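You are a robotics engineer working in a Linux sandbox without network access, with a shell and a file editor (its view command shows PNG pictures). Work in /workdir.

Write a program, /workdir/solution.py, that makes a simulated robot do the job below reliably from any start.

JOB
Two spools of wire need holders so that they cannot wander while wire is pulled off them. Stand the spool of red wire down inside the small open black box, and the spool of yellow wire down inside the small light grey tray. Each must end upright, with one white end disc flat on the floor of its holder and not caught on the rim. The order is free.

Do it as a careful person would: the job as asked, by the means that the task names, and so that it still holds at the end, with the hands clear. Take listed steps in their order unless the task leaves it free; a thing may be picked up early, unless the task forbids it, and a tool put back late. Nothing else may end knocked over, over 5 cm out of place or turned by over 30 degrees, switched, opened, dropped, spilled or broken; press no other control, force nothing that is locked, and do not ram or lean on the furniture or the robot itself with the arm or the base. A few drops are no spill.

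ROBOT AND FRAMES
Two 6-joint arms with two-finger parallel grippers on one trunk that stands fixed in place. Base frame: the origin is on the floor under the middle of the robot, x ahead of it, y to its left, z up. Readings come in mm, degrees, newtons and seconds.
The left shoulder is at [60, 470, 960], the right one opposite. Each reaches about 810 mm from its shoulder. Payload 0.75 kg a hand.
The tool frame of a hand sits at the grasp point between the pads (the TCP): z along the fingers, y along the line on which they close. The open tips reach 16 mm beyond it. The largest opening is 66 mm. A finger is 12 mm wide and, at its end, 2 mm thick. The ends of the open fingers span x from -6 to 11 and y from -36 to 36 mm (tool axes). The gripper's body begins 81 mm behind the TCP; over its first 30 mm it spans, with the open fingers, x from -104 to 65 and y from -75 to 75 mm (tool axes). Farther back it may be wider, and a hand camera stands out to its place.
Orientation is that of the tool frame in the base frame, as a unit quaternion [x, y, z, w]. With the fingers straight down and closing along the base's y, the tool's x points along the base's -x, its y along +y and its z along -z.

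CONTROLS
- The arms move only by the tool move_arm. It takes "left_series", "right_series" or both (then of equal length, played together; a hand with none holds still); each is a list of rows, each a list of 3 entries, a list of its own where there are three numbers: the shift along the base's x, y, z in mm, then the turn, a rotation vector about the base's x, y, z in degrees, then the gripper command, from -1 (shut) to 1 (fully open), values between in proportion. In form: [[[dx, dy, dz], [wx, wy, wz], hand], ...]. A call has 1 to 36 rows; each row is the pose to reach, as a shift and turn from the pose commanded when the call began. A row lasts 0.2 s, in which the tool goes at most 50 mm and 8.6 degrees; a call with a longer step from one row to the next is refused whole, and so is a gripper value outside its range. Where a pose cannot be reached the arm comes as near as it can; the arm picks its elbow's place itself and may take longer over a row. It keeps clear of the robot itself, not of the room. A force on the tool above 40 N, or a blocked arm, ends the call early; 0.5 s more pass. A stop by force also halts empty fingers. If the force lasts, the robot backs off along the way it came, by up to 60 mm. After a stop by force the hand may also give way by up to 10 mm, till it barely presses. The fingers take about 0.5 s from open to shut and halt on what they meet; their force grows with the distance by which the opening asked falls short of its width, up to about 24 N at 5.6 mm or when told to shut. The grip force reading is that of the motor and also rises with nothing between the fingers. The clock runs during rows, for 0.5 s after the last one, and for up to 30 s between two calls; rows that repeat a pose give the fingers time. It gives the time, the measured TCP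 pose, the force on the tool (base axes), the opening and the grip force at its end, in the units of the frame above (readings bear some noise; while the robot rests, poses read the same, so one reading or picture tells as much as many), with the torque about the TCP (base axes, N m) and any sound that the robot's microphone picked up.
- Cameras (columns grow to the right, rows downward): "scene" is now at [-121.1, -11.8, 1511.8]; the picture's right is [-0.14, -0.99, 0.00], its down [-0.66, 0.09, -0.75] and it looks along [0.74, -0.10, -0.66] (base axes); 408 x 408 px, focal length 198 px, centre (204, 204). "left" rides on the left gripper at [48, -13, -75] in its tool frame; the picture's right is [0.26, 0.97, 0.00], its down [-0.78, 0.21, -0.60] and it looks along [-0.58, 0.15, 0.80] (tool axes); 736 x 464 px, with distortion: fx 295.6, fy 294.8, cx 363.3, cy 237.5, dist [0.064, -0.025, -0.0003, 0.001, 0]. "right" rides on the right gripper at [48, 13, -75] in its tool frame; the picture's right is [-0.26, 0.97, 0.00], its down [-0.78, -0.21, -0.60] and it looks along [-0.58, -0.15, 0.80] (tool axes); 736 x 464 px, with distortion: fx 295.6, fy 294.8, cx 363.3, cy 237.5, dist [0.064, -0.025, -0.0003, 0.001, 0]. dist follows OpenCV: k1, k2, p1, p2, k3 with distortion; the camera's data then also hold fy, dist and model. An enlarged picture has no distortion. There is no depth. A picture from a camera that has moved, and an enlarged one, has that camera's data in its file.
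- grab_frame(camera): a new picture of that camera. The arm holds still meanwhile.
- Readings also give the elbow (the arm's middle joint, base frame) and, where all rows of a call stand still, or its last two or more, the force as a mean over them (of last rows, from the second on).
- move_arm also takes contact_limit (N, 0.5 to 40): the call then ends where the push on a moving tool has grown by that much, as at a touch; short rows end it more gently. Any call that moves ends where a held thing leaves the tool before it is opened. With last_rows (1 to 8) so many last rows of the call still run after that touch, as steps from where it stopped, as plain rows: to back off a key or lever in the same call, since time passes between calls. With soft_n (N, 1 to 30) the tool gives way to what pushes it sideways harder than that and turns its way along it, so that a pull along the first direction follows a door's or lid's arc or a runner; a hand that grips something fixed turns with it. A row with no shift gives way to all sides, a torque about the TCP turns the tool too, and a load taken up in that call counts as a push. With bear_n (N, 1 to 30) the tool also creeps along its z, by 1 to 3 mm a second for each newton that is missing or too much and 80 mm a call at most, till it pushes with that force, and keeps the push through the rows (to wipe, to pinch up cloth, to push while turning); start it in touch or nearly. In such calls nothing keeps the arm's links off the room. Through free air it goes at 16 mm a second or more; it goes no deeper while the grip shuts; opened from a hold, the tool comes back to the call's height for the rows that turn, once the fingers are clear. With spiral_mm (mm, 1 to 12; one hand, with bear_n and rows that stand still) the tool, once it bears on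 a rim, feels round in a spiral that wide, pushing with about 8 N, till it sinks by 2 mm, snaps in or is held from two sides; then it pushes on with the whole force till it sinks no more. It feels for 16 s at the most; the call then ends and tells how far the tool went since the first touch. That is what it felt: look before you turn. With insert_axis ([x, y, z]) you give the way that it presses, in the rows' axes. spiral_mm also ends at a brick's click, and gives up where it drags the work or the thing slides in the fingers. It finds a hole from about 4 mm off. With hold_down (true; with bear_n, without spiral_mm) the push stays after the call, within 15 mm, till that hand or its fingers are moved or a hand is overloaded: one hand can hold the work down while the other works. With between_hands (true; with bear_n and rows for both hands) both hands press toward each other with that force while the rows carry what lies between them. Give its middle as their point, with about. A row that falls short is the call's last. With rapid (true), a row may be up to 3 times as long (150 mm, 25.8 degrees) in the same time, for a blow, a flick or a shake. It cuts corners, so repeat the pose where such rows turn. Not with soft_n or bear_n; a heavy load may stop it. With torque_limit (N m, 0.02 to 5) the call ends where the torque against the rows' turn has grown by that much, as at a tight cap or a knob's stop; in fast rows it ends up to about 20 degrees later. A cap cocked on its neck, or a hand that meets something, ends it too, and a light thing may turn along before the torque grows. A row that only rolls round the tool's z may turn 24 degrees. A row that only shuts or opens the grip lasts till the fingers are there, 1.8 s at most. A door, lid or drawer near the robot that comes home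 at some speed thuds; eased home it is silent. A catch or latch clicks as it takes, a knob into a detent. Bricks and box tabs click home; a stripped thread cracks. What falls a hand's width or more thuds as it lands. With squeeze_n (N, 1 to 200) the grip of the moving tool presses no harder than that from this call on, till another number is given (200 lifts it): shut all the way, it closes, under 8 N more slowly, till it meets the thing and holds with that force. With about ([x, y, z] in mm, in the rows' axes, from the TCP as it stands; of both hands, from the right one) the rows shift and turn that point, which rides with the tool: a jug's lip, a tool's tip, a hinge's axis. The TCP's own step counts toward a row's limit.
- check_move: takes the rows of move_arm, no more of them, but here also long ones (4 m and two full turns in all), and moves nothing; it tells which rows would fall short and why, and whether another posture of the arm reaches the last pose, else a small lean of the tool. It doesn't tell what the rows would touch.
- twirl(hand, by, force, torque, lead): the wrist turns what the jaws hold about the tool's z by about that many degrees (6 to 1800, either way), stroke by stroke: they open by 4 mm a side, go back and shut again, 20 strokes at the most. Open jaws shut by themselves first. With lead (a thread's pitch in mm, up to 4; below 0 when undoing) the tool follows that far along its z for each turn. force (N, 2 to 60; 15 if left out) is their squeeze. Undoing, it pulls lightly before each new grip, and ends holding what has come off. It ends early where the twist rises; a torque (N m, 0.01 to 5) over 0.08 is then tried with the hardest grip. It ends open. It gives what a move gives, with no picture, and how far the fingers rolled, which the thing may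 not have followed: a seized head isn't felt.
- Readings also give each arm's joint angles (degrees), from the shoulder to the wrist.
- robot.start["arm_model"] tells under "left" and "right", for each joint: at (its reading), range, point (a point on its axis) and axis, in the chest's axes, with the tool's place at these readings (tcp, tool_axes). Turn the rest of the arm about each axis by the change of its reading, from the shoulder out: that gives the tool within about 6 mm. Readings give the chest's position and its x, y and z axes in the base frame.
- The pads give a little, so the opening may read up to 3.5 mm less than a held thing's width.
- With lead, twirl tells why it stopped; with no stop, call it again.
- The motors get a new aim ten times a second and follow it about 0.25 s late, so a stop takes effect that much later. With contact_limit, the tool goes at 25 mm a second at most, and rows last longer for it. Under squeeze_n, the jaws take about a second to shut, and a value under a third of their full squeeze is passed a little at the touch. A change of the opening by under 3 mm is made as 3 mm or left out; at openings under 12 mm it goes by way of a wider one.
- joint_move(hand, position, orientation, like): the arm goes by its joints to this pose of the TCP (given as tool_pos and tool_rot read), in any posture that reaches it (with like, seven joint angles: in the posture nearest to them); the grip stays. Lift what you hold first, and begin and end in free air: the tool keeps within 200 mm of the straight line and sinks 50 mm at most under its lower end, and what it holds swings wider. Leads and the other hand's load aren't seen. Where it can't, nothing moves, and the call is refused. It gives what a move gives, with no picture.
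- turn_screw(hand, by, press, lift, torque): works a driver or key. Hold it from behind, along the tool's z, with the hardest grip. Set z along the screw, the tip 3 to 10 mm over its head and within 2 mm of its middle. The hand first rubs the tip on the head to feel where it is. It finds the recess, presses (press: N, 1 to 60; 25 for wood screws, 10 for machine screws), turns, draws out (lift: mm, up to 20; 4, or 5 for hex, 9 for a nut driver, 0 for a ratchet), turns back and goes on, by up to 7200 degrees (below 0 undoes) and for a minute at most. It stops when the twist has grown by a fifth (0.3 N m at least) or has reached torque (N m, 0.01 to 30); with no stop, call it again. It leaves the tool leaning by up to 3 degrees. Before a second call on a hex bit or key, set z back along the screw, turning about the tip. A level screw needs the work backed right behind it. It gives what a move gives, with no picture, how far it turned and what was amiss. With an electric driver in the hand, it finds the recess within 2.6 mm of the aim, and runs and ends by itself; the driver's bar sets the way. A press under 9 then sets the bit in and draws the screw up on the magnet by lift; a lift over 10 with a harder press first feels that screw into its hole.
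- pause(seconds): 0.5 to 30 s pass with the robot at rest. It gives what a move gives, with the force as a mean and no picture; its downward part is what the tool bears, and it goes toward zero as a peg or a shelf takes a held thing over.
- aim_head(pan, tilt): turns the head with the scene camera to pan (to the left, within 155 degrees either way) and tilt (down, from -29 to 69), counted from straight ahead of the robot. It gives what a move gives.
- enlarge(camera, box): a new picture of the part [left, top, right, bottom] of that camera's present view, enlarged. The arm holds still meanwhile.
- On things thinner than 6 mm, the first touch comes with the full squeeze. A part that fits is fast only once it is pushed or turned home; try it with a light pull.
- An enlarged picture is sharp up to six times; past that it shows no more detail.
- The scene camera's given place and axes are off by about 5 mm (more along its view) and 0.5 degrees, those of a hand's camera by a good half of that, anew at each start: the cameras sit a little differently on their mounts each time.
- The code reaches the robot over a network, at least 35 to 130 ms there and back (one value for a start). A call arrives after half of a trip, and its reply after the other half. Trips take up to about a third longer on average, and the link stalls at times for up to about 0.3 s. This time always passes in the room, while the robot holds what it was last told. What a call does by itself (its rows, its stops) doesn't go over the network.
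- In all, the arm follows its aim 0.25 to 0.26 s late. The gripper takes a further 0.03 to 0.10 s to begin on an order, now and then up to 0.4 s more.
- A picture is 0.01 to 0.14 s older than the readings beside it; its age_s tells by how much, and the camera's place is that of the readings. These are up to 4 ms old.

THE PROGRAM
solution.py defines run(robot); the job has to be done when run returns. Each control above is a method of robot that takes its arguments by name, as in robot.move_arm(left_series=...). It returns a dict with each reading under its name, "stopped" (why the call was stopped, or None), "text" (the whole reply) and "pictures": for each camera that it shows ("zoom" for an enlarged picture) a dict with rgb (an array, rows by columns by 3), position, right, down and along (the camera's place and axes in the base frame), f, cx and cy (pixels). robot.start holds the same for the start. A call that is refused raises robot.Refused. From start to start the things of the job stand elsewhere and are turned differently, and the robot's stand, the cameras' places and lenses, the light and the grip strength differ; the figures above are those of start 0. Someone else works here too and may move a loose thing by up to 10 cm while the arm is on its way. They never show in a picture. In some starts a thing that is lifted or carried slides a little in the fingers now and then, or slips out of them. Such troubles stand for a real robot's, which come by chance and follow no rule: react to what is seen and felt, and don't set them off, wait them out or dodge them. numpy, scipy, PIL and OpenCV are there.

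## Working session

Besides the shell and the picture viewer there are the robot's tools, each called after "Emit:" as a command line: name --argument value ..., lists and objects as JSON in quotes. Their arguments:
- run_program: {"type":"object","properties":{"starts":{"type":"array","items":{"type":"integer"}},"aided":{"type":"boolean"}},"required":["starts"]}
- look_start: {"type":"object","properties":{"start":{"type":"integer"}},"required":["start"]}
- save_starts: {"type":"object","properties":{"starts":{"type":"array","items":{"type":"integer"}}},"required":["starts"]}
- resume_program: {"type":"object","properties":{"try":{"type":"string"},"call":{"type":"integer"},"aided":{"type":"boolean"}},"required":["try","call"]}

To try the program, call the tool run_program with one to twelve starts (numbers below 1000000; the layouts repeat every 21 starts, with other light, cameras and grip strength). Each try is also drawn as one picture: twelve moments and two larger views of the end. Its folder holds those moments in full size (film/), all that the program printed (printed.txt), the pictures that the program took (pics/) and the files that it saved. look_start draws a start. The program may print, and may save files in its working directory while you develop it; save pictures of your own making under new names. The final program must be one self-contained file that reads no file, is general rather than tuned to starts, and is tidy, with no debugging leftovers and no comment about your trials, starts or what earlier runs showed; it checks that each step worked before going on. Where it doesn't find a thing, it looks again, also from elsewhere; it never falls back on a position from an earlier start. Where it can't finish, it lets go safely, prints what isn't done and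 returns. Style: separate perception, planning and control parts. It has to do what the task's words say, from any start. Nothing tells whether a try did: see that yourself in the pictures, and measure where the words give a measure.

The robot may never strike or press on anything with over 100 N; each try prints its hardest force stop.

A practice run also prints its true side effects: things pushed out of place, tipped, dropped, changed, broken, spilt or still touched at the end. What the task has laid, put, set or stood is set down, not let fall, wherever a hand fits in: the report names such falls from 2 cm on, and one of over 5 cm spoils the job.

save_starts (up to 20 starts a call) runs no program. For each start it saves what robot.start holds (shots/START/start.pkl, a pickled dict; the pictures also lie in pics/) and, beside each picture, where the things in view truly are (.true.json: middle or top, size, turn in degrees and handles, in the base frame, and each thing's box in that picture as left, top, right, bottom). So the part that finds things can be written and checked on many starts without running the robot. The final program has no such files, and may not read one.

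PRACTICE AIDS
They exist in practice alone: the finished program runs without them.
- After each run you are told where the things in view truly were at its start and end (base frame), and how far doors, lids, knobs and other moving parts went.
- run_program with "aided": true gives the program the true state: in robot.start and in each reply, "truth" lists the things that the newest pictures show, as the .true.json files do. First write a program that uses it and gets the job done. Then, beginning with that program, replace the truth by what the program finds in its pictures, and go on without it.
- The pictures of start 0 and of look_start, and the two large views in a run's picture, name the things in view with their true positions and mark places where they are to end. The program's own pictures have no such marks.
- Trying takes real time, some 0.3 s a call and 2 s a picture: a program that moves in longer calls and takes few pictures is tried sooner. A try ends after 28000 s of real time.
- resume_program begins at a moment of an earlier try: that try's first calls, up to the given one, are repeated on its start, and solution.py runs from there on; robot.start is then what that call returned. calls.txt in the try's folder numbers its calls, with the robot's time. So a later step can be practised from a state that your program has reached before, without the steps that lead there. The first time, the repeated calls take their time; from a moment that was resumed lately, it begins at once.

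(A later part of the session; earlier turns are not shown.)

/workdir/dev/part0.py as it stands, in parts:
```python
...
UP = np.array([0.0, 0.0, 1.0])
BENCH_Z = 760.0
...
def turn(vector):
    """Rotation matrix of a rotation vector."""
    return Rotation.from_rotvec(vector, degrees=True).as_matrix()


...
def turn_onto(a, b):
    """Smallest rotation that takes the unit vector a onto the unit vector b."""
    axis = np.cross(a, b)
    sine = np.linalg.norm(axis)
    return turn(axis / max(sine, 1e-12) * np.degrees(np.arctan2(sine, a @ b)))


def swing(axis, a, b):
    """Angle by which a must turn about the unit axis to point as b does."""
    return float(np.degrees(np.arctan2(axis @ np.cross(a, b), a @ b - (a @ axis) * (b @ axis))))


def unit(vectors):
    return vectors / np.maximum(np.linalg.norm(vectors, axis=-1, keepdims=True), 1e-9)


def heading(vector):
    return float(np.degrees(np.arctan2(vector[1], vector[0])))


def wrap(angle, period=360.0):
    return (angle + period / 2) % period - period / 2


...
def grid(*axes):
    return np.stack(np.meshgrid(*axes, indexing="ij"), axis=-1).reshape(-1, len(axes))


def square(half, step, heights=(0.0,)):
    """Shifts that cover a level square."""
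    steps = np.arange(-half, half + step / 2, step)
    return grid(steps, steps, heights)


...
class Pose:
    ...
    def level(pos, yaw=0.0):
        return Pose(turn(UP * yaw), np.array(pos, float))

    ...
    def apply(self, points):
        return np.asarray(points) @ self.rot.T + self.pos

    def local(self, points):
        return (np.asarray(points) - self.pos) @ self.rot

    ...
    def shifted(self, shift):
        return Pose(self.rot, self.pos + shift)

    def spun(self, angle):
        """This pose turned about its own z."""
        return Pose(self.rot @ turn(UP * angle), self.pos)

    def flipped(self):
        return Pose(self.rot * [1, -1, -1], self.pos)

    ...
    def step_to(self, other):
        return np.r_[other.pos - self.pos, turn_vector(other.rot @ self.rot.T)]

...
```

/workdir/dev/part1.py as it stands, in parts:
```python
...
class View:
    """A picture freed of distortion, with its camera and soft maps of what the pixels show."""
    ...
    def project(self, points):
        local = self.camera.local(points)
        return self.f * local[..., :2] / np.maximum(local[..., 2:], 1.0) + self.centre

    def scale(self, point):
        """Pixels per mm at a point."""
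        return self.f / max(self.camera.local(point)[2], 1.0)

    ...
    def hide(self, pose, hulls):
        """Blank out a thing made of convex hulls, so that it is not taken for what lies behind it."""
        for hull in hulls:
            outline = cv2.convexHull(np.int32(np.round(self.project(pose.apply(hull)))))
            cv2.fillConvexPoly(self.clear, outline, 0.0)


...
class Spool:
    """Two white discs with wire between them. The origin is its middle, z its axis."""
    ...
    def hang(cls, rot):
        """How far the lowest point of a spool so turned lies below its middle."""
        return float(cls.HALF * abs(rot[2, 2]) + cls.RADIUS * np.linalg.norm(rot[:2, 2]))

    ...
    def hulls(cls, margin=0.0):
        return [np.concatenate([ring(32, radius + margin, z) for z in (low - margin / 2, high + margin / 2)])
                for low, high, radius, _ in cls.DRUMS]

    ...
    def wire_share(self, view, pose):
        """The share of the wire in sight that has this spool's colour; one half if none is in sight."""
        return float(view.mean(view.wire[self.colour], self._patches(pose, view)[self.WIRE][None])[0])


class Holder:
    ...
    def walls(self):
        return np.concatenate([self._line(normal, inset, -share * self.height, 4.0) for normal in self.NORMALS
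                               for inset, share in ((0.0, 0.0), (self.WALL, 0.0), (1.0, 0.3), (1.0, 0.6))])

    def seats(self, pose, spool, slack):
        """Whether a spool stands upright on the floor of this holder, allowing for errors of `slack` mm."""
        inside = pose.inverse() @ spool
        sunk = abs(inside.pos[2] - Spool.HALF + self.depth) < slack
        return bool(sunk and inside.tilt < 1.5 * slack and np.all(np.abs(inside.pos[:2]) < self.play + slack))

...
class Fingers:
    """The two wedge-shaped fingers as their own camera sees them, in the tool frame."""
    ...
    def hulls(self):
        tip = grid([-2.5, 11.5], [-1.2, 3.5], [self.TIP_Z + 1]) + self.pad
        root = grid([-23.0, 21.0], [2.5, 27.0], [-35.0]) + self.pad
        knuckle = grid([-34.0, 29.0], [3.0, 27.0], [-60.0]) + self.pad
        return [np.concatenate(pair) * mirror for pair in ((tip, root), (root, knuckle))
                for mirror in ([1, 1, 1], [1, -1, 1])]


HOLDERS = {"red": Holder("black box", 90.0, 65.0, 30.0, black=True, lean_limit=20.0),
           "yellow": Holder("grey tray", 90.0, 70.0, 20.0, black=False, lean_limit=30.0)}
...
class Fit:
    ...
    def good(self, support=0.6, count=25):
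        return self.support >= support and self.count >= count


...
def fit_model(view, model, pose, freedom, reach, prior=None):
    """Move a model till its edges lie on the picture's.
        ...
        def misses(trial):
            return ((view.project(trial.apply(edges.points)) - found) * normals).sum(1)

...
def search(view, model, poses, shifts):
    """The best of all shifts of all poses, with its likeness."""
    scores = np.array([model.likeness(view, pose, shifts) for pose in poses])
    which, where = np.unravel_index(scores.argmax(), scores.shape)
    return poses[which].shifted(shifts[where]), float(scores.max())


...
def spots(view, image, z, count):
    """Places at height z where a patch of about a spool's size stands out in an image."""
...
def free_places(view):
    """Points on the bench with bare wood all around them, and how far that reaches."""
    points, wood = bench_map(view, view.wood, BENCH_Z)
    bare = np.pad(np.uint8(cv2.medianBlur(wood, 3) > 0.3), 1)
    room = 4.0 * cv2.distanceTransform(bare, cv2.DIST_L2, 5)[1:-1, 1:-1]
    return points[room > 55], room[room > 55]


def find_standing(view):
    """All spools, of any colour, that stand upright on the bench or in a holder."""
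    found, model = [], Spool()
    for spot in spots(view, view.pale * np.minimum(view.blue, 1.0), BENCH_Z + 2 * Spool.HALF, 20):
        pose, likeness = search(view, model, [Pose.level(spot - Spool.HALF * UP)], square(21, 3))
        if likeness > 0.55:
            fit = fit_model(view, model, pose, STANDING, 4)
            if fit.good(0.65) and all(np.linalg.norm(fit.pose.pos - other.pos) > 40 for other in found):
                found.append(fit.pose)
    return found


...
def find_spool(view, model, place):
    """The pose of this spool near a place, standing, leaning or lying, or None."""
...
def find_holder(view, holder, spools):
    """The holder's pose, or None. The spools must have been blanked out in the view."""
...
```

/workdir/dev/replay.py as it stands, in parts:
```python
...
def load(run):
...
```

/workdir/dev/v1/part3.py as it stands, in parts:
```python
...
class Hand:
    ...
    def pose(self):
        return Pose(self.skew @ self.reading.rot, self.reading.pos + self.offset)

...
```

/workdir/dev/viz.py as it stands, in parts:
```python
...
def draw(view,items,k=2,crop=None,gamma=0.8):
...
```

View /workdir/pics/m.png

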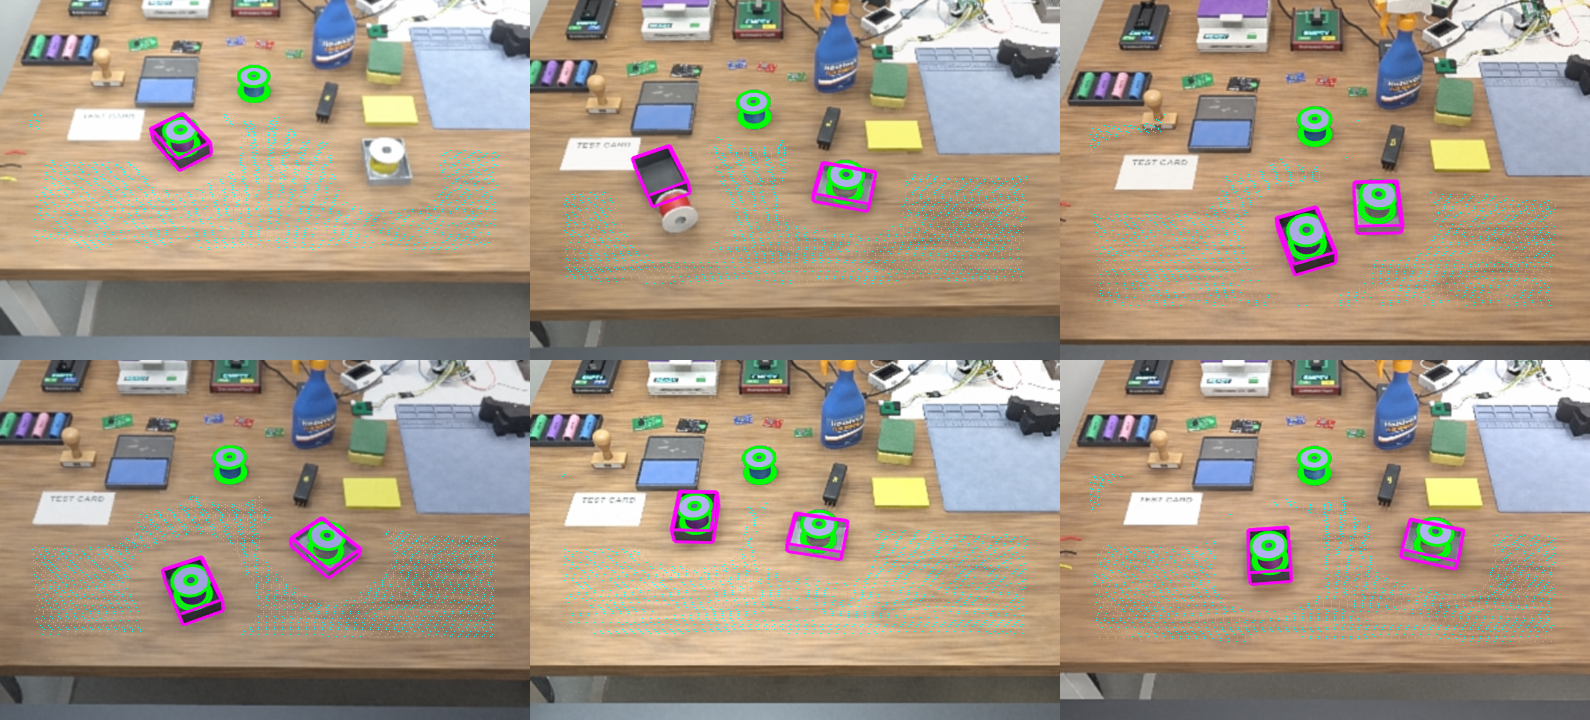

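```bash
cd /workdir/dev; sed -i 's/\[Pose.level(spot - Spool.HALF \* UP)\], square(21, 3))/[Pose.level(spot - Spool.HALF * UP)], square(30, 3))/' part1.py
cat > part2.py <<'E'
from part1 import *
#---

# =============================================================================
# Planning
# =============================================================================

FINGERS_DOWN = np.diag([-1.0, 1.0, -1.0])
GRIP_POINT = np.array([3.0, 0.0, 2.0])
EASY_REACH = 580.0
FULL_REACH = 601.0


class Arm:
    """Kinematics of one arm, from the robot's own description of it."""
    JOINTS = [0, 1, 3, 4, 5, 6]

    def __init__(self, start, side):
        model = start["arm_model"][side]
        chest = Pose(np.array(start["chest axes"]).T, np.array(start["chest position"]))
        self.side = side
        self.zero = np.array(model["at"])[self.JOINTS]
        self.ranges = np.array(model["range"])[self.JOINTS]
        self.points = chest.apply(model["point"])[self.JOINTS]
        self.axes = unit(np.array(model["axis"])[self.JOINTS] @ chest.rot.T)
        tool_axes = Rotation.from_matrix(chest.rot @ np.array(model["tool_axes"]).T).as_matrix()
        self.tool = Pose(tool_axes, chest.apply(model["tcp"]))
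        self.shoulder = self.points[1]
        self.wrist = self.tool.local(self.points[4])

    def forward(self, joints, point=np.zeros(3)):
        """The tool's pose, and how a point of the tool shifts and turns with each joint."""
        link, pivots, axes = Pose.level(np.zeros(3)), [], []
        for pivot, axis, rot in zip(self.points, self.axes, turn(self.axes * (joints - self.zero)[:, None])):
            pivots.append(link.apply(pivot))
            axes.append(link.rot @ axis)
            link = link @ Pose(rot, pivot - rot @ pivot)
        tool = link @ self.tool
        return tool, np.vstack([np.radians(np.cross(axes, tool.apply(point) - pivots)).T, np.transpose(axes)])

    def inverse(self, tool):
        """The joint angles for a pose, with the elbow and the wrist bent the way they are at the start."""
        def bend(cosine, now):
            return np.sign(now) * np.degrees(np.arccos(np.clip(cosine, -1, 1))) - now

        post, hinge, _, forearm, pitch, roll = self.axes
        upper, lower = self.points[2] - self.shoulder, self.points[4] - self.points[2]
        target = tool.apply(self.wrist) - self.shoulder
        base = swing(post, upper + lower, target)
        span = (target @ target - upper @ upper - lower @ lower) / np.sqrt(4 * (upper @ upper) * (lower @ lower))
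        elbow = bend(span, swing(hinge, upper, lower))
        shoulder = swing(hinge, upper + turn(hinge * elbow) @ lower, target @ turn(post * base))
        rest = (turn(post * base) @ turn(hinge * (shoulder + elbow))).T @ tool.rot @ self.tool.rot.T
        wrist = bend(forearm @ rest @ roll, swing(pitch, forearm, roll))
        twist = swing(forearm, turn(pitch * wrist) @ roll, rest @ roll)
        spin = swing(roll, pitch, (turn(forearm * twist) @ turn(pitch * wrist)).T @ rest @ pitch)
        return wrap(self.zero + [base, shoulder, elbow, twist, wrist, spin])

    def stretch(self, tool):
        return float(np.linalg.norm(tool.apply(self.wrist) - self.shoulder))

    def distance(self, points):
        """Level distance from the shoulder."""
        return np.linalg.norm((points - self.shoulder)[..., :2], axis=-1)

    def strain(self, tool):
        """A cost for holding the tool so; infinite out of reach, near a joint's end or with a straight wrist."""
        stretch = self.stretch(tool)
        if stretch > EASY_REACH + 12:
            return np.inf
        joints = self.inverse(tool)
        twist, wrist, spin = np.abs(joints[3:])
        if np.any(joints < self.ranges[:, 0] + 12) or np.any(joints > self.ranges[:, 1] - 12):
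            return np.inf
        if wrist < 18 or twist > 110:
            return np.inf
        return max(stretch - EASY_REACH, 0.0) + 0.06 * (twist + spin) + 0.4 * max(30 - wrist, 0.0)

    def within_reach(self, tool, point):
        """The pose, leaned outward about a point of the tool as far as it takes to reach it."""
        place = tool.apply(point)
        sideways = turn(UP * heading(place - self.shoulder))[:, 1]
        for _ in range(60):
            if self.stretch(tool) <= FULL_REACH:
                break
            tool = tool_at(place, turn(-0.5 * sideways) @ tool.rot, point)
        return tool


def tool_turn(yaw, lean):
    """Fingers that close across the direction `yaw` and point down, `lean` degrees toward it."""
    return turn(UP * yaw) @ turn([0.0, -lean, 0.0]) @ FINGERS_DOWN


def tool_at(place, rot, point=GRIP_POINT):
    """The pose with this turn that has a point of the tool at that place."""
    return Pose(rot, place - rot @ point)


def backed(tool, distance):
    """The pose drawn back along the fingers."""
    return tool.shifted(-distance * tool.axis)


@dataclass
class Grip:
    """A way to hold a spool: the tool's pose in the spool's frame, and its lean when the spool rests."""
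    tool: Pose
    lean: float
    width: float
    cost: float


def rim_grip(lean, depth):
    """Across the edge of one disc, the fingertips reaching `depth` beyond its face."""
    point = np.array([GRIP_POINT[0], 0.0, Fingers.TIP_Z - depth])
    return Grip(tool_at(Spool.HALF * UP, tool_turn(0.0, lean), point), lean, 2 * Spool.RADIUS, 2.0 * (14 - depth))


RIM_GRIPS = [rim_grip(lean, depth) for depth in (14.0, 8.0) for lean in sorted(range(-50, 51, 5), key=abs)]
FACE_GRIP = Grip(tool_at(np.array([18.0, 0.0, 0.0]), np.array([[0.0, 0, -1], [-1, 0, 0], [0, 1, 0]])),
                 0.0, 2 * Spool.HALF, 70.0)


@dataclass
class Scene:
    """What is on the bench: spools by colour, holders by their spool's colour, other spools, and free places."""
    spools: dict
    holders: dict
    others: list
    free: tuple

    def shows(self, colour):
        return colour in self.spools and colour in self.holders

    def seated(self, colour):
        return self.shows(colour) and HOLDERS[colour].seats(self.holders[colour], self.spools[colour], slack=4.0)

    def other_spools(self, colour):
        return self.others + [pose for name, pose in self.spools.items() if name != colour]

    def obstacles(self, colour):
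        """Points on all things but the spool of this colour."""
        points = [pose.apply(np.concatenate(Spool.hulls())[::2]) for pose in self.other_spools(colour)]
        points += [pose.apply(HOLDERS[name].walls()) for name, pose in self.holders.items()]
        return np.concatenate(points + [np.zeros((1, 3))])


@dataclass
class Plan:
    """How one arm moves a spool: into its holder, or to `goal` on the bench if `holder` is None."""
    side: str
    colour: str
    grip: Grip
    spool: Pose
    rot: np.ndarray
    goal: Pose
    holder: Holder
    obstacles: np.ndarray
    cost: float


def room_for_hand(tool, obstacles):
    """How far the open fingers, and how far the gripper's body with its camera, are from hitting anything."""
    def nearest(gaps):
        gaps = np.array(gaps)
        return float((np.linalg.norm(np.maximum(gaps, 0.0), axis=0) + np.minimum(gaps.max(0), 0.0)).min())

    x, y, z = tool.local(obstacles).T
    up = np.maximum(Fingers.TIP_Z - z, 0.0)
    fingers = nearest([np.maximum(x - 10 - 0.2 * up, -1 - 0.4 * up - x),
                       np.maximum(np.abs(y) - 35 - 0.5 * up, 33 - np.abs(y)), z - Fingers.TIP_Z])
    body = nearest([np.maximum(x - 72, -104 - x), np.abs(y) - 75, z + 62])
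    tips, corners = grid([-1.0, 10.0], [-35.0, 35.0], [Fingers.TIP_Z]), grid([-104.0, 72.0], [-75.0, 75.0], [-62.0])
    return (min(fingers, tool.apply(tips)[:, 2].min() - BENCH_Z),
            min(body, tool.apply(corners)[:, 2].min() - BENCH_Z))


def pose_cost(arm, tool, obstacles, wanted_room):
    """A cost for having the hand at this pose round a spool; infinite where it can't be there."""
    lean = 180 - tool.tilt
    if lean > 56 or arm.stretch(tool.shifted(50 * UP)) > FULL_REACH:
        return np.inf
    strain = arm.strain(tool)
    if not np.isfinite(strain):
        return np.inf
    fingers, body = room_for_hand(tool, obstacles)
    if fingers < -2 or body < 12:
        return np.inf
    return 0.3 * lean + strain + 3 * max(wanted_room - fingers, 0) + 10 * max(3 - fingers, 0) + 0.7 * max(35 - body, 0)


def best_pick(arm, grip, spool, obstacles):
    """The cost of taking a spool with this grip, and the spool's pose so turned that the grip fits best."""
    options = [end.spun(angle) for end in (spool, spool.flipped()) for angle in range(0, 360, 6)]
    costs = [pose_cost(arm, option @ grip.tool, obstacles, 10.0) for option in options]
    return min(costs), options[int(np.argmin(costs))]


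def resting(rot, held, place):
    """The tool pose with this turn at which the held spool has its lowest point at the height of `place`."""
    return tool_at(place + Spool.hang(rot @ held.rot) * UP, rot, held.pos)


def best_rest(arm, grip, place, holder, obstacles):
    """The cost of setting a spool down with this grip, and the tool's turn for it.

    On the open bench the spool may be let go while it still leans a little; it then settles by itself.
    """
    best, held = (np.inf, None), grip.tool.inverse()
    for left_over in (0.0,) if holder or abs(grip.lean) < 30 else (0.0, 10.0, 20.0):
        for yaw in range(0, 360, 6):
            rot = tool_turn(yaw, grip.lean - np.sign(grip.lean) * left_over)
            cost = 0.7 * left_over + pose_cost(arm, resting(rot, held, place), obstacles, 6.0 if holder else 10.0)
            if cost < best[0]:
                best = (cost, rot)
    return best


def plan_move(arm, scene, colour, spool, goal, holder, bound=np.inf):
    """The best plan for this arm that costs less than `bound`, or None."""
    obstacles, best = scene.obstacles(colour), None
    place = goal.pos - holder.depth * UP if holder else goal.pos
    for grip in RIM_GRIPS + [FACE_GRIP]:
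        cost = grip.cost + (2 * max(abs(grip.lean) - holder.lean_limit, 0) if holder else 0)
        if cost + 0.3 * abs(grip.lean) >= bound or (spool.tilt < 1 and grip.lean < 0):
            continue
        pick_cost, turned = best_pick(arm, grip, spool, obstacles)
        if cost + pick_cost < bound:
            rest_cost, rot = best_rest(arm, grip, place, holder, obstacles)
            if cost + pick_cost + rest_cost < bound:
                bound = cost + pick_cost + rest_cost
                best = Plan(arm.side, colour, grip, turned, rot, goal, holder, obstacles, bound)
    return best


def plan_into_holder(arms, scene, colour, spool):
    goal, best = scene.holders[colour], None
    if spool.tilt < 1 and all(np.linalg.norm(other.pos - goal.pos) > 55 for other in scene.other_spools(colour)):
        for arm in arms:
            bound = best.cost if best else np.inf
            best = plan_move(arm, scene, colour, spool, goal, HOLDERS[colour], bound) or best
    return best


def bench_places(free, near, arms, count):
    """Free places close to a point that these arms reach with ease, the best first."""
    points, room = free
    costs = 0.2 * np.linalg.norm((points - near)[:, :2], axis=1) + np.maximum(85 - room, 0)
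    for arm in arms:
        costs += np.maximum(np.abs(arm.distance(points) - 460) - 100, 0)
    places = []
    for point in points[np.argsort(costs)]:
        if point[0] < 560 and all(np.linalg.norm(point - place) > 90 for place in places):
            places.append(point)
        if len(places) == count:
            break
    return places


def plan_job(arms, scene, colour):
    """The next move for this spool: into its holder, or first to a better place on the bench, or None."""
    spool, detour = scene.spools[colour], 30.0
    best = plan_into_holder(arms, scene, colour, spool)
    if best and best.cost < 2 * detour:
        return best
    bound = best.cost if best else np.inf
    last_arm = min(arms, key=lambda arm: arm.distance(scene.holders[colour].pos))
    for arm in arms:
        for place in bench_places(scene.free, spool.pos, [arm, last_arm], 2):
            then = plan_into_holder([last_arm], scene, colour, Pose.level(place + Spool.HALF * UP))
            if then:
                plan = plan_move(arm, scene, colour, spool, Pose.level(place), None, bound - then.cost - detour)
                if plan:
                    best, bound = plan, plan.cost + then.cost + detour
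    return best


def carry_height(obstacles, start, end):
    """The height for a spool's lowest point at which it clears everything on a straight way."""
    way = (end - start)[:2]
    offsets = (obstacles - start)[:, :2]
    shares = np.clip(offsets @ way / max(way @ way, 1.0), 0, 1)
    in_the_way = np.linalg.norm(offsets - shares[:, None] * way, axis=1) < Spool.RADIUS + 20
    return obstacles[in_the_way, 2].max(initial=BENCH_Z + 28) + 16
E
cat > t6.py <<'E'
import sys,time,pickle
from part2 import *
np.set_printoptions(suppress=True,linewidth=200,precision=2)
st=pickle.load(open('/workdir/shots/0/start.pkl','rb'))
arms=[Arm(st,s) for s in('left','right')]
rng=np.random.default_rng(0);E=[]
for a in arms:
    for _ in range(200):
        q=np.array([rng.uniform(-60,60),rng.uniform(-30,50),rng.uniform(40,120),rng.uniform(-100,100),rng.uniform(20,110),rng.uniform(-160,160)])
        t=a.forward(q)[0];q2=a.inverse(t);E.append(np.r_[np.abs(q2-q).max(),np.abs(a.forward(q2)[0].step_to(t))])
print(np.max(E,0))
t0=time.time()
for _ in range(200): a.inverse(t)
print((time.time()-t0)/200)
pts=grid(np.arange(280,560,8.),np.arange(-300,300,8.),[BENCH_Z])
def scene(spool,box=(510,219,27),tray=(487,-85,76),colour='red'):
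    H={'red':Pose.level([box[0],box[1],790],box[2]),'yellow':Pose.level([tray[0],tray[1],780],tray[2])}
    room=np.min([np.linalg.norm((pts-p.pos)[:,:2],axis=1)-r for p,r in[(H['red'],50),(H['yellow'],50),(spool,35)]],axis=0)
    return Scene({colour:spool},H,[Pose.level([665,70,779])],(pts[room>55],room[room>55]))
def show(tag,sc,c='red'):
    t0=time.time();p=plan_job(arms,sc,c)
    if not p: print(tag,'NONE %.1fs'%(time.time()-t0));return
    a=arms[p.side=='right'];T=p.spool@p.grip.tool;R=resting(p.rot,p.grip.tool.inverse(),p.goal.pos)
    print(tag,p.side,'holder' if p.holder else 'bench',p.goal.pos[:2],'lean',p.grip.lean,'gc',p.grip.cost,'cost %.0f'%p.cost,'pick %.0f'%(180-T.tilt),a.inverse(T)[3:].round(),np.round(room_for_hand(T,p.obstacles)),'rest %.0f'%(180-R.tilt),a.inverse(R)[3:].round(),'%.1fs'%(time.time()-t0))
show('up',scene(Pose.level([348,184,779])))
show('far',scene(Pose.level([574,45,779]),(568,145,-142),(528,-206,2),'yellow'),'yellow')
for pos in ([424,181],[300,0],[540,50]):
  for az in range(0,180,30):
    show(f'lying {pos} {az}',scene(Pose(turn(UP*az)@turn([0,90,0]),np.array([*pos,788.])),box=(510,260,27)))
for az in (27,60,117): show(f'inbox {az}',scene(Pose(turn(UP*az)@turn([0,90,0]),np.array([510,219,790.]))))
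E
python3 t6.py
```

```text
[213.15   0.13   0.14   0.17   0.     0.     0.  ]
0.00020258426666259767
up left holder [510. 219.] lean 0 gc 0.0 cost 1 pick 0 [ 0. 48.  3.] [24. 72.] rest 0 [ 0. 67. -7.] 0.1s
far left bench [280. -44.] lean 30 gc 0.0 cost 26 pick 30 [ 2. 41. -4.] [22. 29.] rest 30 [-1. 21.  2.] 0.9s
lying [424, 181] 0 left bench [304. 180.] lean -50 gc 0.0 cost 49 pick 40 [-79.  32. 122.] [13. 33.] rest 30 [ 1. 84.  1.] 1.3s
lying [424, 181] 30 left bench [304. 180.] lean -50 gc 0.0 cost 47 pick 40 [-52.  54. 123.] [13. 33.] rest 30 [ 1. 84.  1.] 1.4s
lying [424, 181] 60 left bench [304. 180.] lean -50 gc 0.0 cost 47 pick 40 [-37.  77. 131.] [13. 33.] rest 30 [ 1. 84.  1.] 1.4s
lying [424, 181] 90 left bench [304. 180.] lean -50 gc 0.0 cost 55 pick 40 [-28.  95. 149.] [ 9. 25.] rest 30 [ 1. 84.  1.] 0.9s
lying [424, 181] 120 left bench [304. 180.] lean -50 gc 0.0 cost 55 pick 40 [ 106.   20. -132.] [13. 33.] rest 30 [ 1. 84.  1.] 1.2s
lying [424, 181] 150 left bench [304. 180.] lean -50 gc 12.0 cost 74 pick 41 [-109.   22.  118.] [10. 21.] rest 30 [ 1. 85.  1.] 0.7s
lying [300, 0] 0 left bench [352. 108.] lean -50 gc 0.0 cost 47 pick 40 [-51.  54. 112.] [13. 33.] rest 30 [ -1. 100.  -2.] 1.7s
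lying [300, 0] 30 left bench [352. 108.] lean -50 gc 0.0 cost 46 pick 40 [-38.  81. 120.] [13. 33.] rest 30 [ -1. 100.  -2.] 1.6s
lying [300, 0] 60 left bench [352. 108.] lean -50 gc 0.0 cost 47 pick 40 [  55.   49. -110.] [13. 33.] rest 30 [ -1. 100.  -2.] 1.2s
lying [300, 0] 90 left bench [352. 108.] lean -50 gc 0.0 cost 51 pick 40 [  78.   23. -107.] [13. 33.] rest 30 [ -1. 100.  -2.] 1.5s
lying [300, 0] 120 right bench [392.  20.] lean -50 gc 0.0 cost 54 pick 40 [  55.   49. -110.] [13. 33.] rest 30 [-32.  66. -91.] 1.3s
lying [300, 0] 150 left bench [352. 108.] lean -50 gc 0.0 cost 48 pick 40 [-72.  28. 107.] [13. 33.] rest 30 [ -1. 100.  -2.] 1.7s
lying [540, 50] 0 left bench [440. 116.] lean -50 gc 0.0 cost 50 pick 40 [-47.  43.  82.] [13. 33.] rest 30 [-29.  76. -63.] 1.3s
lying [540, 50] 30 right bench [280. -44.] lean -50 gc 12.0 cost 69 pick 40 [-18.  28.  36.] [14. 12.] rest 30 [ 11. 101.  21.] 0.9s
lying [540, 50] 60 right bench [280. -44.] lean -50 gc 12.0 cost 67 pick 40 [ 11.  26. -25.] [14. 15.] rest 30 [ 11. 101.  21.] 0.8s
lying [540, 50] 90 left bench [440. 116.] lean -50 gc 0.0 cost 50 pick 40 [ 45.  52. -86.] [13. 33.] rest 30 [-29.  76. -63.] 1.2s
lying [540, 50] 120 left bench [440. 116.] lean -50 gc 0.0 cost 52 pick 40 [ 44.  22. -61.] [13. 33.] rest 30 [-29.  76. -63.] 1.1s
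lying [540, 50] 150 left bench [440. 116.] lean -50 gc 0.0 cost 59 pick 40 [-45.  21.  52.] [ 9. 25.] rest 30 [-29.  76. -63.] 0.8s
inbox 27 left bench [376. 236.] lean 0.0 gc 70.0 cost 75 pick 0 [ -0.  64. -34.] [ 9. 82.] rest 0 [ 0. 47.  0.] 1.0s
inbox 60 left bench [376. 236.] lean 0.0 gc 70.0 cost 79 pick 12 [-0. 85. -1.] [ 8. 71.] rest 0 [ 0. 47.  0.] 0.9s
inbox 117 left bench [376. 236.] lean 0.0 gc 70.0 cost 91 pick 0 [ 0. 64. 56.] [ 4. 82.] rest 0 [ 0. 47.  0.] 0.8s
```

```bash
cd /workdir/dev; cat > part3.py <<'E'
from part2 import *
#---

# =============================================================================
# Control
# =============================================================================

OPEN, SHUT = 1.0, -1.0


class Setback(Exception):
    """A step did not work; the job is taken up again from a new look at the bench."""


class Friction:
    """Learns how far each joint's command must lead it: a sag, plus a band in the way that it moves."""
    BAND = np.array([0.15, 1.15, 0.4, 0.08, 0.22, 0.15])
    NOISE = np.array([0.05, 0.08, 0.17, 0.1, 0.2, 0.12])
    SAG_PER_METRE = np.array([0.0, -4.0, -4.0, 0.0, 2.0, 0.0])

    def __init__(self):
        self.state = np.stack([np.zeros(6), self.BAND], axis=1)
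        self.cover = np.array([np.diag([0.5 ** 2, (0.1 * band) ** 2]) for band in self.BAND])

    def lead(self, ways, reach):
        return self.state[:, 0] + self.SAG_PER_METRE * (reach - 300) / 1000 + ways * self.state[:, 1]

    def doubt(self, distance):
        """The longer a move, the more the sag may have changed."""
        self.cover[:, 0, 0] += (self.NOISE * (1 + min(distance / 60, 4))) ** 2
        self.cover[:, 1, 1] += (0.015 * self.BAND) ** 2

    def learn(self, lead, ways, reach):
        """Kalman update from the lead that a move ended with."""
        effect = np.stack([np.ones(6), ways], axis=1)
        link = np.einsum("jab,jb->ja", self.cover, effect)
        gain = link / ((link * effect).sum(1) + self.NOISE ** 2)[:, None] * np.abs(ways)[:, None]
        self.state += gain * (lead - self.lead(ways, reach))[:, None]
        self.state[:, 1] = np.clip(self.state[:, 1], 0.4 * self.BAND, 1.8 * self.BAND)
        self.cover -= gain[:, :, None] * link[:, None, :]


class Hand:
    """One arm with its gripper and camera. Its poses are readings, set right by what the camera saw."""
    MAX_ROWS = 36

    def __init__(self, robot, side):
        self.robot, self.side = robot, side
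        self.arm = Arm(robot.start, side)
        self.friction = Friction()
        self.skew, self.offset = np.eye(3), np.zeros(3)
        self.grip, self.held = OPEN, None
        self._read(robot.start)
        self._anchor()
        self.mount = self.reading.inverse() @ View(robot.start["pictures"][side]).camera
        self.calibration = 0.0

    def _read(self, reply):
        rot = Rotation.from_quat(reply[f"{self.side}_tool_rot"]).as_matrix()
        self.reading = Pose(rot, np.array(reply[f"{self.side}_tool_pos"], float))
        self.gap = reply[f"{self.side}_finger_gap"]
        coarse = np.array(reply[f"{self.side}_joint angles"])[Arm.JOINTS]
        tool, jacobian = self.arm.forward(coarse)
        self.joints = coarse + np.linalg.solve(jacobian.T @ jacobian + np.eye(6),
                                               jacobian.T @ tool.step_to(self.reading))

    def _reach(self, joints):
        return self.arm.distance(self.arm.forward(joints)[0].apply(self.arm.wrist))

    def _lead(self, joints):
        return self.friction.lead(self.ways, self._reach(joints))

    def _anchor(self):
        """Take it that the arm is told to be where it rests."""
        self.ways = np.zeros(6)
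        self.command = self.joints + self._lead(self.joints)
        self.friction.doubt(np.inf)

    @property
    def pose(self):
        return Pose(self.skew @ self.reading.rot, self.reading.pos + self.offset)

    def _as_read(self, pose, point):
        return self.arm.within_reach(Pose(self.skew.T @ pose.rot, pose.pos - self.offset), point)

    def _send(self, commands):
        """Play joint commands as rows."""
        while commands:
            origin = last = self.arm.forward(self.command)[0]
            rows = []
            while commands and len(rows) < self.MAX_ROWS:
                tool = self.arm.forward(commands[0])[0]
                step = last.step_to(tool)
                if np.linalg.norm(step[:3]) > 47 or np.linalg.norm(step[3:]) > 8.2:
                    commands.insert(0, (self.command + commands[0]) / 2)
                    continue
                self.command, last = commands.pop(0), tool
                row = origin.step_to(tool)
                rows.append([row[:3].tolist(), row[3:].tolist(), self.grip])
            reply = self.robot.move_arm(**{f"{self.side}_series": rows})
            self._read(reply)
            lag = last.step_to(self.reading)
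            if reply["stopped"] or np.linalg.norm(lag[:3]) > 60 or np.linalg.norm(lag[3:]) > 15:
                self._anchor()
                raise Setback(reply["stopped"] or "the arm fell short")

    def _follow(self, path, free):
        """Lead the joints along a path, each command running ahead by what friction takes."""
        start, commands = self.reading, []
        for before, after in zip([self.joints] + path, path):
            self.ways = np.where(np.abs(after - before) > 0.004, np.sign(after - before), self.ways)
            commands.append(after + self._lead(after))
        self._send(commands + commands[-1:])
        if free:
            self.friction.doubt(np.linalg.norm(self.reading.pos - start.pos))
            self.friction.learn(self.command - self.joints, self.ways, self._reach(self.joints))

    def travel(self, pose, point=GRIP_POINT, pace=25.0):
        """Take a point of the tool along a straight line, easing in and out."""
        goal = self._as_read(pose, point)
        start, end = self.joints, self.arm.inverse(goal)
        begin, finish = self.reading.apply(point), goal.apply(point)
        count = 2 + int(1.5 * max(np.linalg.norm(finish - begin) / pace, np.abs(end - start).max() / 6))
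        path = []
        for share in np.arange(1, count + 1) / count:
            share = share * share * (3 - 2 * share)
            rot = self.arm.forward(start + share * (end - start))[0].rot
            tool = tool_at(begin + share * (finish - begin), rot, point)
            path.append(self.arm.inverse(self.arm.within_reach(tool, point)))
        self._follow(path, free=True)

    def nudge(self, pose, point=GRIP_POINT, free=True):
        """A short step that puts a point of the tool before its turn and spares a joint a slight reversal."""
        goal = self._as_read(pose, point)
        jacobian = self.arm.forward(self.joints, point)[1]
        error = np.r_[goal.apply(point) - self.reading.apply(point), self.reading.step_to(goal)[3:]]
        weights = np.array([10.0, 10.0, 5.0, 1.0, 1.0, 0.5])
        damping = np.full(6, 0.15)
        for _ in range(3):
            step = np.linalg.solve(jacobian.T * weights @ jacobian + np.diag(damping), jacobian.T * weights @ error)
            damping[(step * self.ways < 0) & (np.abs(step) < 0.25 * Friction.BAND)] = 1e6
        count = 3 + int(np.linalg.norm(error[:3]) / 7)
        shares = np.r_[0.05, np.arange(1, count + 1) / count]
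        self._follow([self.joints + share * step for share in shares], free)

    def go(self, pose, point=GRIP_POINT):
        step = self.pose.step_to(pose)
        if np.linalg.norm(step[:3]) > 30 or np.linalg.norm(step[3:]) > 8:
            self.travel(pose, point, pace=15.0)
        else:
            self.nudge(pose, point)

    def set_grip(self, grip):
        self.grip, self.held = grip, None
        self._send([self.command] * 3)

    def look(self):
        """A picture from the hand's camera, with the fingers blanked out."""
        view = View(self.robot.grab_frame(camera=self.side)["pictures"][self.side])
        view.camera = self.pose @ self.mount
        if self.calibration < 0.95 and self.grip == OPEN:
            self._calibrate(view)
        view.hide(self.pose, Fingers(self.gap).hulls())
        return view

    def _calibrate(self, view):
        """Find where the camera really sits, from where it sees the fingers."""
        fit = fit_model(view, Fingers(self.gap), self.pose, [3, 3, 3, 0.1, 0.1, 0.1], 5)
        if fit.good(max(0.7, self.calibration)):
            self.mount = fit.pose.inverse() @ view.camera
            self.calibration = fit.support
            view.camera = self.pose @ self.mount

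    def level_by(self, seen, height):
        """Set the hand's pose right by a thing known to stand level at that height. Returns the thing's pose."""
        fix = turn_onto(seen.axis, UP)
        place = self.pose.pos + fix @ (seen.pos - self.pose.pos)
        rise = (height - place[2]) * UP
        self.skew, self.offset = fix @ self.skew, self.offset + rise
        return Pose(fix @ seen.rot, place + rise)

    def park(self):
        """Up and out to the side, clear of the things and of the head camera's view."""
        if self.pose.pos[2] < BENCH_Z + 90:
            self.travel(Pose(self.pose.rot, np.r_[self.pose.pos[:2], BENCH_Z + 120]))
        place = np.array([250.0, 380.0 * np.sign(self.arm.shoulder[1]), BENCH_Z + 250])
        if np.linalg.norm(self.pose.pos - place) > 40:
            self.travel(Pose(tool_turn(0.0, 0.0), place), pace=40.0)


class Lookout:
    """Looks over the bench with the head camera, and with the hand cameras for what that misses."""

    def __init__(self, robot, hands):
        self.robot, self.hands = robot, hands
        robot.aim_head(pan=0, tilt=52)
        self.wide = View(robot.grab_frame(camera="scene")["pictures"]["scene"])

    def zoom(self, centre, half=155.0):
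        size = min(half * self.wide.scale(centre), len(self.wide.rgb) / 2)
        pixel = np.clip(self.wide.project(centre), size, len(self.wide.rgb) - size)
        box = np.r_[pixel - size, pixel + size].tolist()
        return View(self.robot.enlarge(camera="scene", box=box)["pictures"]["zoom"])

    def overview(self):
        return self.zoom(np.array([450.0, 0.0, BENCH_Z]), 430.0)

    def _further_views(self):
        """Closer and wider looks from the head, then looks from each hand. Each with a way to see closer."""
        for centre in grid([330.0, 560.0], [0.0, 330.0, -330.0], [BENCH_Z]):
            yield self.zoom(centre, 250.0), self.zoom
        for hand in self.hands:
            for x, y in ((300.0, 100.0), (450.0, 130.0), (380.0, 400.0)):
                place = np.array([x, y * np.sign(hand.arm.shoulder[1]), BENCH_Z + 180])
                hand.travel(Pose(tool_turn(0.0, -10.0), place), pace=35.0)
                view = hand.look()
                yield view, lambda _, view=view: view
            hand.park()

    def survey(self, colours):
        """The scene, looked at from more places till it shows the things of these colours."""
        view = self.overview()
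        scene = Scene({}, {}, [], free_places(view))
        read_view(scene, view, self.zoom)
        views = self._further_views()
        while not all(scene.shows(colour) for colour in colours) and (further := next(views, None)):
            read_view(scene, *further)
        for hand in self.hands:
            hand.park()
        return scene


def read_view(scene, view, closer):
    """Add to the scene what it lacks and this view shows. `closer` gives a closer view of a point."""
    standing = find_standing(view)
    for colour, model in SPOOLS.items():
        seeds = [pose.pos for pose in standing if model.wire_share(view, pose) > 0.6]
        seeds += spots(view, view.wire[colour], BENCH_Z + 25, 4)
        for seed in seeds:
            if colour not in scene.spools and (pose := find_spool(closer(seed), model, seed)):
                scene.spools[colour] = pose
    for pose in standing:
        if all(np.linalg.norm(pose.pos - known.pos) > 45 for known in scene.other_spools(None)):
            scene.others.append(pose)
    spools = standing + [pose for pose in scene.spools.values() if pose.tilt > 1]
    for pose in spools:
        view.hide(pose, Spool.hulls(1.5))
    for colour, holder in HOLDERS.items():
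        if colour not in scene.holders and (pose := find_holder(view, holder, spools)):
            scene.holders[colour] = pose
E
cat > part4.py <<'E'
from part3 import *
#---

# =============================================================================
# The job
# =============================================================================

ROUNDS = 14
FOOT = np.array([0.0, 0.0, -Spool.HALF])
STANDOFFS = (80.0, 28.0, 9.0, 0.0)


def measure_spool(hand, view, model, pose, known):
    """The pose of a loose spool near `pose`, in the hand's picture."""
    fit = fit_model(view, model, pose, [2, 2, 2, 1.5, 1.5, 1.5], 3) if known else None
    if not (fit and fit.good(0.55)):
        shifts = square(33, 3, (-24.0, -12.0, 0.0, 12.0)) @ hand.pose.rot.T
        guess, likeness = search(view, model, [pose], shifts)
        fit = fit_model(view, model, guess, [20, 20, 20, 6, 6, 6], 5)
        note('search', likeness)
        if likeness < 0.45:
            note('fit', view, model, None, pose)
            raise Setback("the spool is not where it was")
    note('fit', view, model, fit, pose)
    if not fit.good(0.5) or model.wire_share(view, fit.pose) < 0.2:
        raise Setback("the spool is not where it was")
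    return fit.pose


def measure_holder(view, holder, pose, known):
    """The pose of a holder near `pose`, in the hand's picture."""
    level = Pose.level([*pose.pos[:2], BENCH_Z + holder.height], pose.yaw)
    fit = fit_model(view, holder, pose, [3, 3, 1, 1, 1, 2], 3, prior=level) if known else None
    if not (fit and fit.good()):
        guess, likeness = search(view, holder, [level.spun(angle) for angle in range(-12, 13, 4)], square(33, 3))
        fit = fit_model(view, holder, guess, [10, 10, 1, 1, 1, 5], 5)
        note('search', likeness)
        if likeness < 0.4 or not fit.good():
            note('fit', view, holder, None, pose)
            raise Setback(f"the {holder.name} is not where it was")
    note('fit', view, holder, fit, level)
    return fit.pose


def check_grip(hand, model):
    """Look how the spool now sits in the fingers. Returns the view with the spool blanked out."""
    view, expected = hand.look(), hand.pose @ hand.held
    fit = fit_model(view, model, expected, [3, 3, 3, 3, 3, 3], 4)
    if not fit.good(0.7):
        pivoted = [hand.pose @ tool_at(GRIP_POINT, turn([0.0, angle, 0.0])) @ hand.held for angle in range(-40, 41, 8)]
        shifts = grid(np.arange(-12.0, 13, 3), [0.0], np.arange(-9.0, 16, 3)) @ hand.pose.rot.T
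        fit = fit_model(view, model, search(view, model, pivoted, shifts)[0], [5, 5, 5, 6, 6, 6], 4)
    note('held', view, model, fit, expected)
    if not fit.good(0.55):
        raise Setback("the spool has slipped")
    hand.held = hand.pose.inverse() @ fit.pose
    view.hide(fit.pose, Spool.hulls(1.5))
    return view


def pick(hand, plan):
    """Bring the fingers round the spool by sight, step by step, and shut them."""
    spool, stage = plan.spool, 0
    hand.travel(backed(spool @ plan.grip.tool, STANDOFFS[0]), pace=35.0)
    for step in range(18):
        spool = measure_spool(hand, hand.look(), SPOOLS[plan.colour], spool, known=step > 0)
        if plan.spool.tilt < 1 and spool.tilt < 10 and abs(spool.pos[2] - plan.spool.pos[2]) < 10:
            spool = hand.level_by(spool, plan.spool.pos[2])
        goal = spool @ plan.grip.tool
        miss = np.abs(backed(goal, STANDOFFS[stage]).local(hand.pose.apply(GRIP_POINT)) - GRIP_POINT)
        note('pick miss', STANDOFFS[stage], miss, 'turn', hand.pose.step_to(goal)[3:])
        if STANDOFFS[stage] == 0 and np.all(miss < [3.5, 2.5, 2.5]):
            break
        if stage == 0 or (miss[0] < 4.5 and miss[1] < 2.5):
            stage = min(stage + 1, len(STANDOFFS) - 1)
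        elif miss[0] > 12 or miss[1] > 8:
            stage = 1
        hand.go(backed(goal, STANDOFFS[stage]))
    else:
        raise Setback("the fingers did not come round the spool")
    held = hand.pose.inverse() @ spool
    hand.set_grip(SHUT)
    note('gap', hand.gap)
    if abs(hand.gap - plan.grip.width + 1) > 4:
        raise Setback("the fingers did not shut on the spool")
    hand.held = held


def underside(hand):
    """The point under the held spool's middle, at the height of its lowest point."""
    spool = hand.pose @ hand.held
    return spool.pos - Spool.hang(spool.rot) * UP


def lift(hand, height):
    for _ in range(2):
        missing = height - underside(hand)[2]
        if missing > 5:
            hand.go(hand.pose.shifted(missing * UP))


def carry(hand, rot, place, height):
    hand.travel(resting(rot, hand.held, np.r_[place[:2], height]), hand.held.pos, pace=22.0)


def touch_down(hand, rest):
    """Lower the spool till the arm lags behind its command. Returns how far above `rest` that was."""
    point = hand.held.pos
    hand.go(rest.shifted(5 * UP), point)
    for depth in (3.0, 7.0, 11.0, 15.0):
        hand.nudge(rest.shifted(-depth * UP), point, free=False)
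        above = hand.pose.apply(point)[2] - rest.apply(point)[2]
        note('touch', depth, above)
        if above + depth > 2.5:
            break
    return above


def release(hand):
    hand.set_grip(OPEN)
    hand.travel(backed(hand.pose, 55.0), pace=14.0)


def upright(rot, held):
    """The tool's turn near this one that has the held spool upright."""
    return turn_onto(rot @ held.axis, UP) @ rot


def lower_into(hand, plan):
    """Centre the spool over its holder by sight, and lower it onto the holder's floor."""
    holder, pose, model = plan.holder, plan.goal, SPOOLS[plan.colour]
    for step in range(20):
        pose = measure_holder(check_grip(hand, model), holder, pose, known=step > 0)
        spool = pose.inverse() @ hand.pose @ hand.held
        lowest = spool.pos[2] - Spool.hang(spool.rot)
        room = (holder.play - np.abs(spool.apply(FOOT)[:2])).min()
        rot = upright(plan.rot, hand.held)
        note('place', spool.apply(FOOT), spool.tilt, room, hand.held.pos, hand.gap)
        if not np.isfinite(pose_cost(hand.arm, resting(rot, hand.held, pose.pos), pose.pos[None] * 0, 0.0)):
            note('awkward')
        if lowest < -3.5 and room > -2:
            break
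        if lowest > 10:
            height = 6.0
        else:
            height = -8.0 if room > 1.3 and spool.tilt < 4 else 4.0
        hand.go(resting(rot, hand.held, pose.pos + height * UP), hand.held.apply(FOOT))
    else:
        raise Setback(f"the spool did not go into the {holder.name}")
    if touch_down(hand, resting(rot, hand.held, pose.pos - holder.depth * UP)) > 8:
        raise Setback(f"the spool stuck in the {holder.name}")
    return pose


def check_seat(hand, plan, spool, pose):
    view = hand.look()
    spool = measure_spool(hand, view, SPOOLS[plan.colour], spool, known=True)
    view.hide(spool, Spool.hulls(1.5))
    pose = measure_holder(view, plan.holder, pose, known=True)
    note('seated', (pose.inverse() @ spool).apply(FOOT), (pose.inverse() @ spool).tilt)
    if not plan.holder.seats(pose, spool, slack=5.0):
        raise Setback(f"the spool is not flat in the {plan.holder.name}")


def move_spool(hand, plan):
    pick(hand, plan)
    height = carry_height(plan.obstacles, plan.spool.pos, plan.goal.pos)
    lift(hand, height)
    check_grip(hand, SPOOLS[plan.colour])
    if plan.holder:
        carry(hand, upright(plan.rot, hand.held), plan.goal.pos, height)
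        pose = lower_into(hand, plan)
        spool = hand.pose @ hand.held
        release(hand)
        check_seat(hand, plan, spool, pose)
    else:
        carry(hand, plan.rot, plan.goal.pos, height)
        check_grip(hand, SPOOLS[plan.colour])
        touch_down(hand, resting(plan.rot, hand.held, plan.goal.pos))
        release(hand)


def let_go(hand, plan, lookout):
    """After a setback: set down on a free place what the hand still holds, and draw back with open fingers."""
    if hand.held and hand.gap > 20:
        places = bench_places(free_places(lookout.overview()), hand.pose.pos, [hand.arm], 1)
        place = places[0] if places else np.r_[plan.spool.pos[:2], BENCH_Z]
        height = carry_height(plan.obstacles, hand.pose.pos, place)
        lift(hand, height)
        rot = upright(plan.rot, hand.held) if plan.holder else plan.rot
        carry(hand, rot, place, height)
        touch_down(hand, resting(rot, hand.held, place))
    elif hand.held:
        hand.held = None
        hand.travel(hand.pose.shifted(40 * UP))
    release(hand)


def attempt(label, step, *arguments):
    """Run a step; tell whether it worked."""
    try:
        step(*arguments)
    except Setback as setback:
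        print(f"{label}: {setback}")
        return False
    return True


def run(robot):
    hands = {side: Hand(robot, side) for side in ("left", "right")}
    lookout = Lookout(robot, list(hands.values()))
    arms = [hand.arm for hand in hands.values()]
    wanted, placed = list(HOLDERS), set()
    for round_number in range(ROUNDS + 1):
        for hand in hands.values():
            attempt("parking", hand.park)
        scene = lookout.survey(wanted)
        note('scene', {k: (p.pos, round(p.tilt)) for k, p in scene.spools.items()}, {k: (p.pos, round(p.yaw)) for k, p in scene.holders.items()})
        placed = {colour for colour in placed if scene.seated(colour)}
        wanted = [colour for colour in wanted if scene.shows(colour)]
        plans = (plan_job(arms, scene, colour) for colour in wanted if colour not in placed)
        plan = next(filter(None, plans), None) if round_number < ROUNDS else None
        if not plan:
            break
        note('plan', plan.colour, plan.side, bool(plan.holder), plan.goal.pos, 'lean', plan.grip.lean, 'gc', plan.grip.cost, 'cost', plan.cost)
        hand = hands[plan.side]
        if not attempt(f"{plan.colour} spool", move_spool, hand, plan):
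            any(attempt("letting go", let_go, hand, plan, lookout) for _ in range(3))
            wanted.sort(key=lambda colour: colour == plan.colour)
        elif plan.holder:
            placed.add(plan.colour)
    for colour, holder in HOLDERS.items():
        print(f"{colour} spool in the {holder.name}: {'done' if colour in placed else 'NOT done'}")
E
cat > devtrace.py <<'E'
"""dev wrapper: logs calls, fits and overlays"""
import sys,pickle,os,time,traceback
sys.path.insert(0,'/workdir/dev')
import numpy as np,cv2
np.set_printoptions(suppress=True,linewidth=250,precision=1)
def attach(M,robot):
    from viz import draw
    os.makedirs('ov',exist_ok=True)
    f=open('log.txt','w');st={'n':0,'t':0,'views':{}};recs=[]
    pickle.dump(robot.start,open('start.pkl','wb'))
    def say(*a): print(f"[{st['n']} {st['t']}]",*a,file=f,flush=True)
    class R:
        Refused=robot.Refused;start=robot.start
        def __getattr__(s,name):
            def call(**kw):
                o=getattr(robot,name)(**kw);st['n']+=1;st['t']=o.get('t',st['t'])
                extra=[l for l in o['text'].split('\n') if not l.startswith(('left_','right_','chest','head','t:','left joints','right joints','taken')) and 'times; it has' not in l]
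                if o.get('stopped') or extra: say('!!',name,extra)
                if name=='enlarge' and 'truth' in o and kw['box'][2]-kw['box'][0]>150:
                    say('TRUTH',[(t['name'][:3]+t['name'][-3:],t['centre'],t.get('tilt'),t['yaw']) for t in o['truth'] if 'centre' in t and t['name'] in('red wire spool','yellow wire spool','antistatic box','offcut tray')])
                recs.append((name,kw,{k:v for k,v in o.items() if k!='pictures'}))
                return o
            return call
    def note(*a):
        if len(a)==5 and isinstance(a[1],M.View):
            tag,view,model,fit,prior=a
            if fit is None: say(tag,'NONE');items=[(model,prior,(255,0,0))]
            else:
                say(tag,type(model).__name__,'sup %.2f n %d'%(fit.support,fit.count),'d',prior.step_to(fit.pose),'sd',fit.spread);items=[(model,fit.pose,(0,255,0) if fit.good() else (255,0,0))]
            if st['views'].get('v') is not view: st['views']={'v':view,'items':[]}
            st['views']['items']+=items
            hand=view.rgb.shape[1]>500
            cv2.imwrite(f"ov/{st['n']:03d}.jpg",draw(view,st['views']['items'],k=1.5 if hand else 3,crop=(130,0,600,330) if hand else (86,122,322,286))[...,::-1])
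        else: say(*[round(float(x),2) if isinstance(x,float) else x for x in a])
    M.HOOK[0]=note
    H=M.Hand;fo=H._follow
    def follow(self,path,free,*a,**k):
        j0=self.joints;r='STOP'
        try: fo(self,path,free,*a,**k);r=''
        finally:
            e=self.arm.forward(path[-1])[0].step_to(self.reading)
            say('  move',self.side,len(path),'to',self.reading.pos,'err',e,'dq',np.array2string(path[-1]-j0,precision=2),'qerr',np.array2string(self.joints-path[-1],precision=2),'band',np.array2string(self.friction.state[:,1],precision=2),'gap',self.gap,r)
    H._follow=follow
    return R(),say,recs
def run_traced(M,robot):
    r,say,recs=attach(M,robot)
    try: M.run(r)
    except Exception:
        say(traceback.format_exc());raise
    finally: pickle.dump(recs,open('recs.pkl','wb'))
E
python3 -c "import part4"; cat /workdir/solution.py
```

```text
import sys
sys.path.insert(0,'/workdir/dev')
import devtrace, part4
def run(robot): devtrace.run_traced(part4,robot)
```

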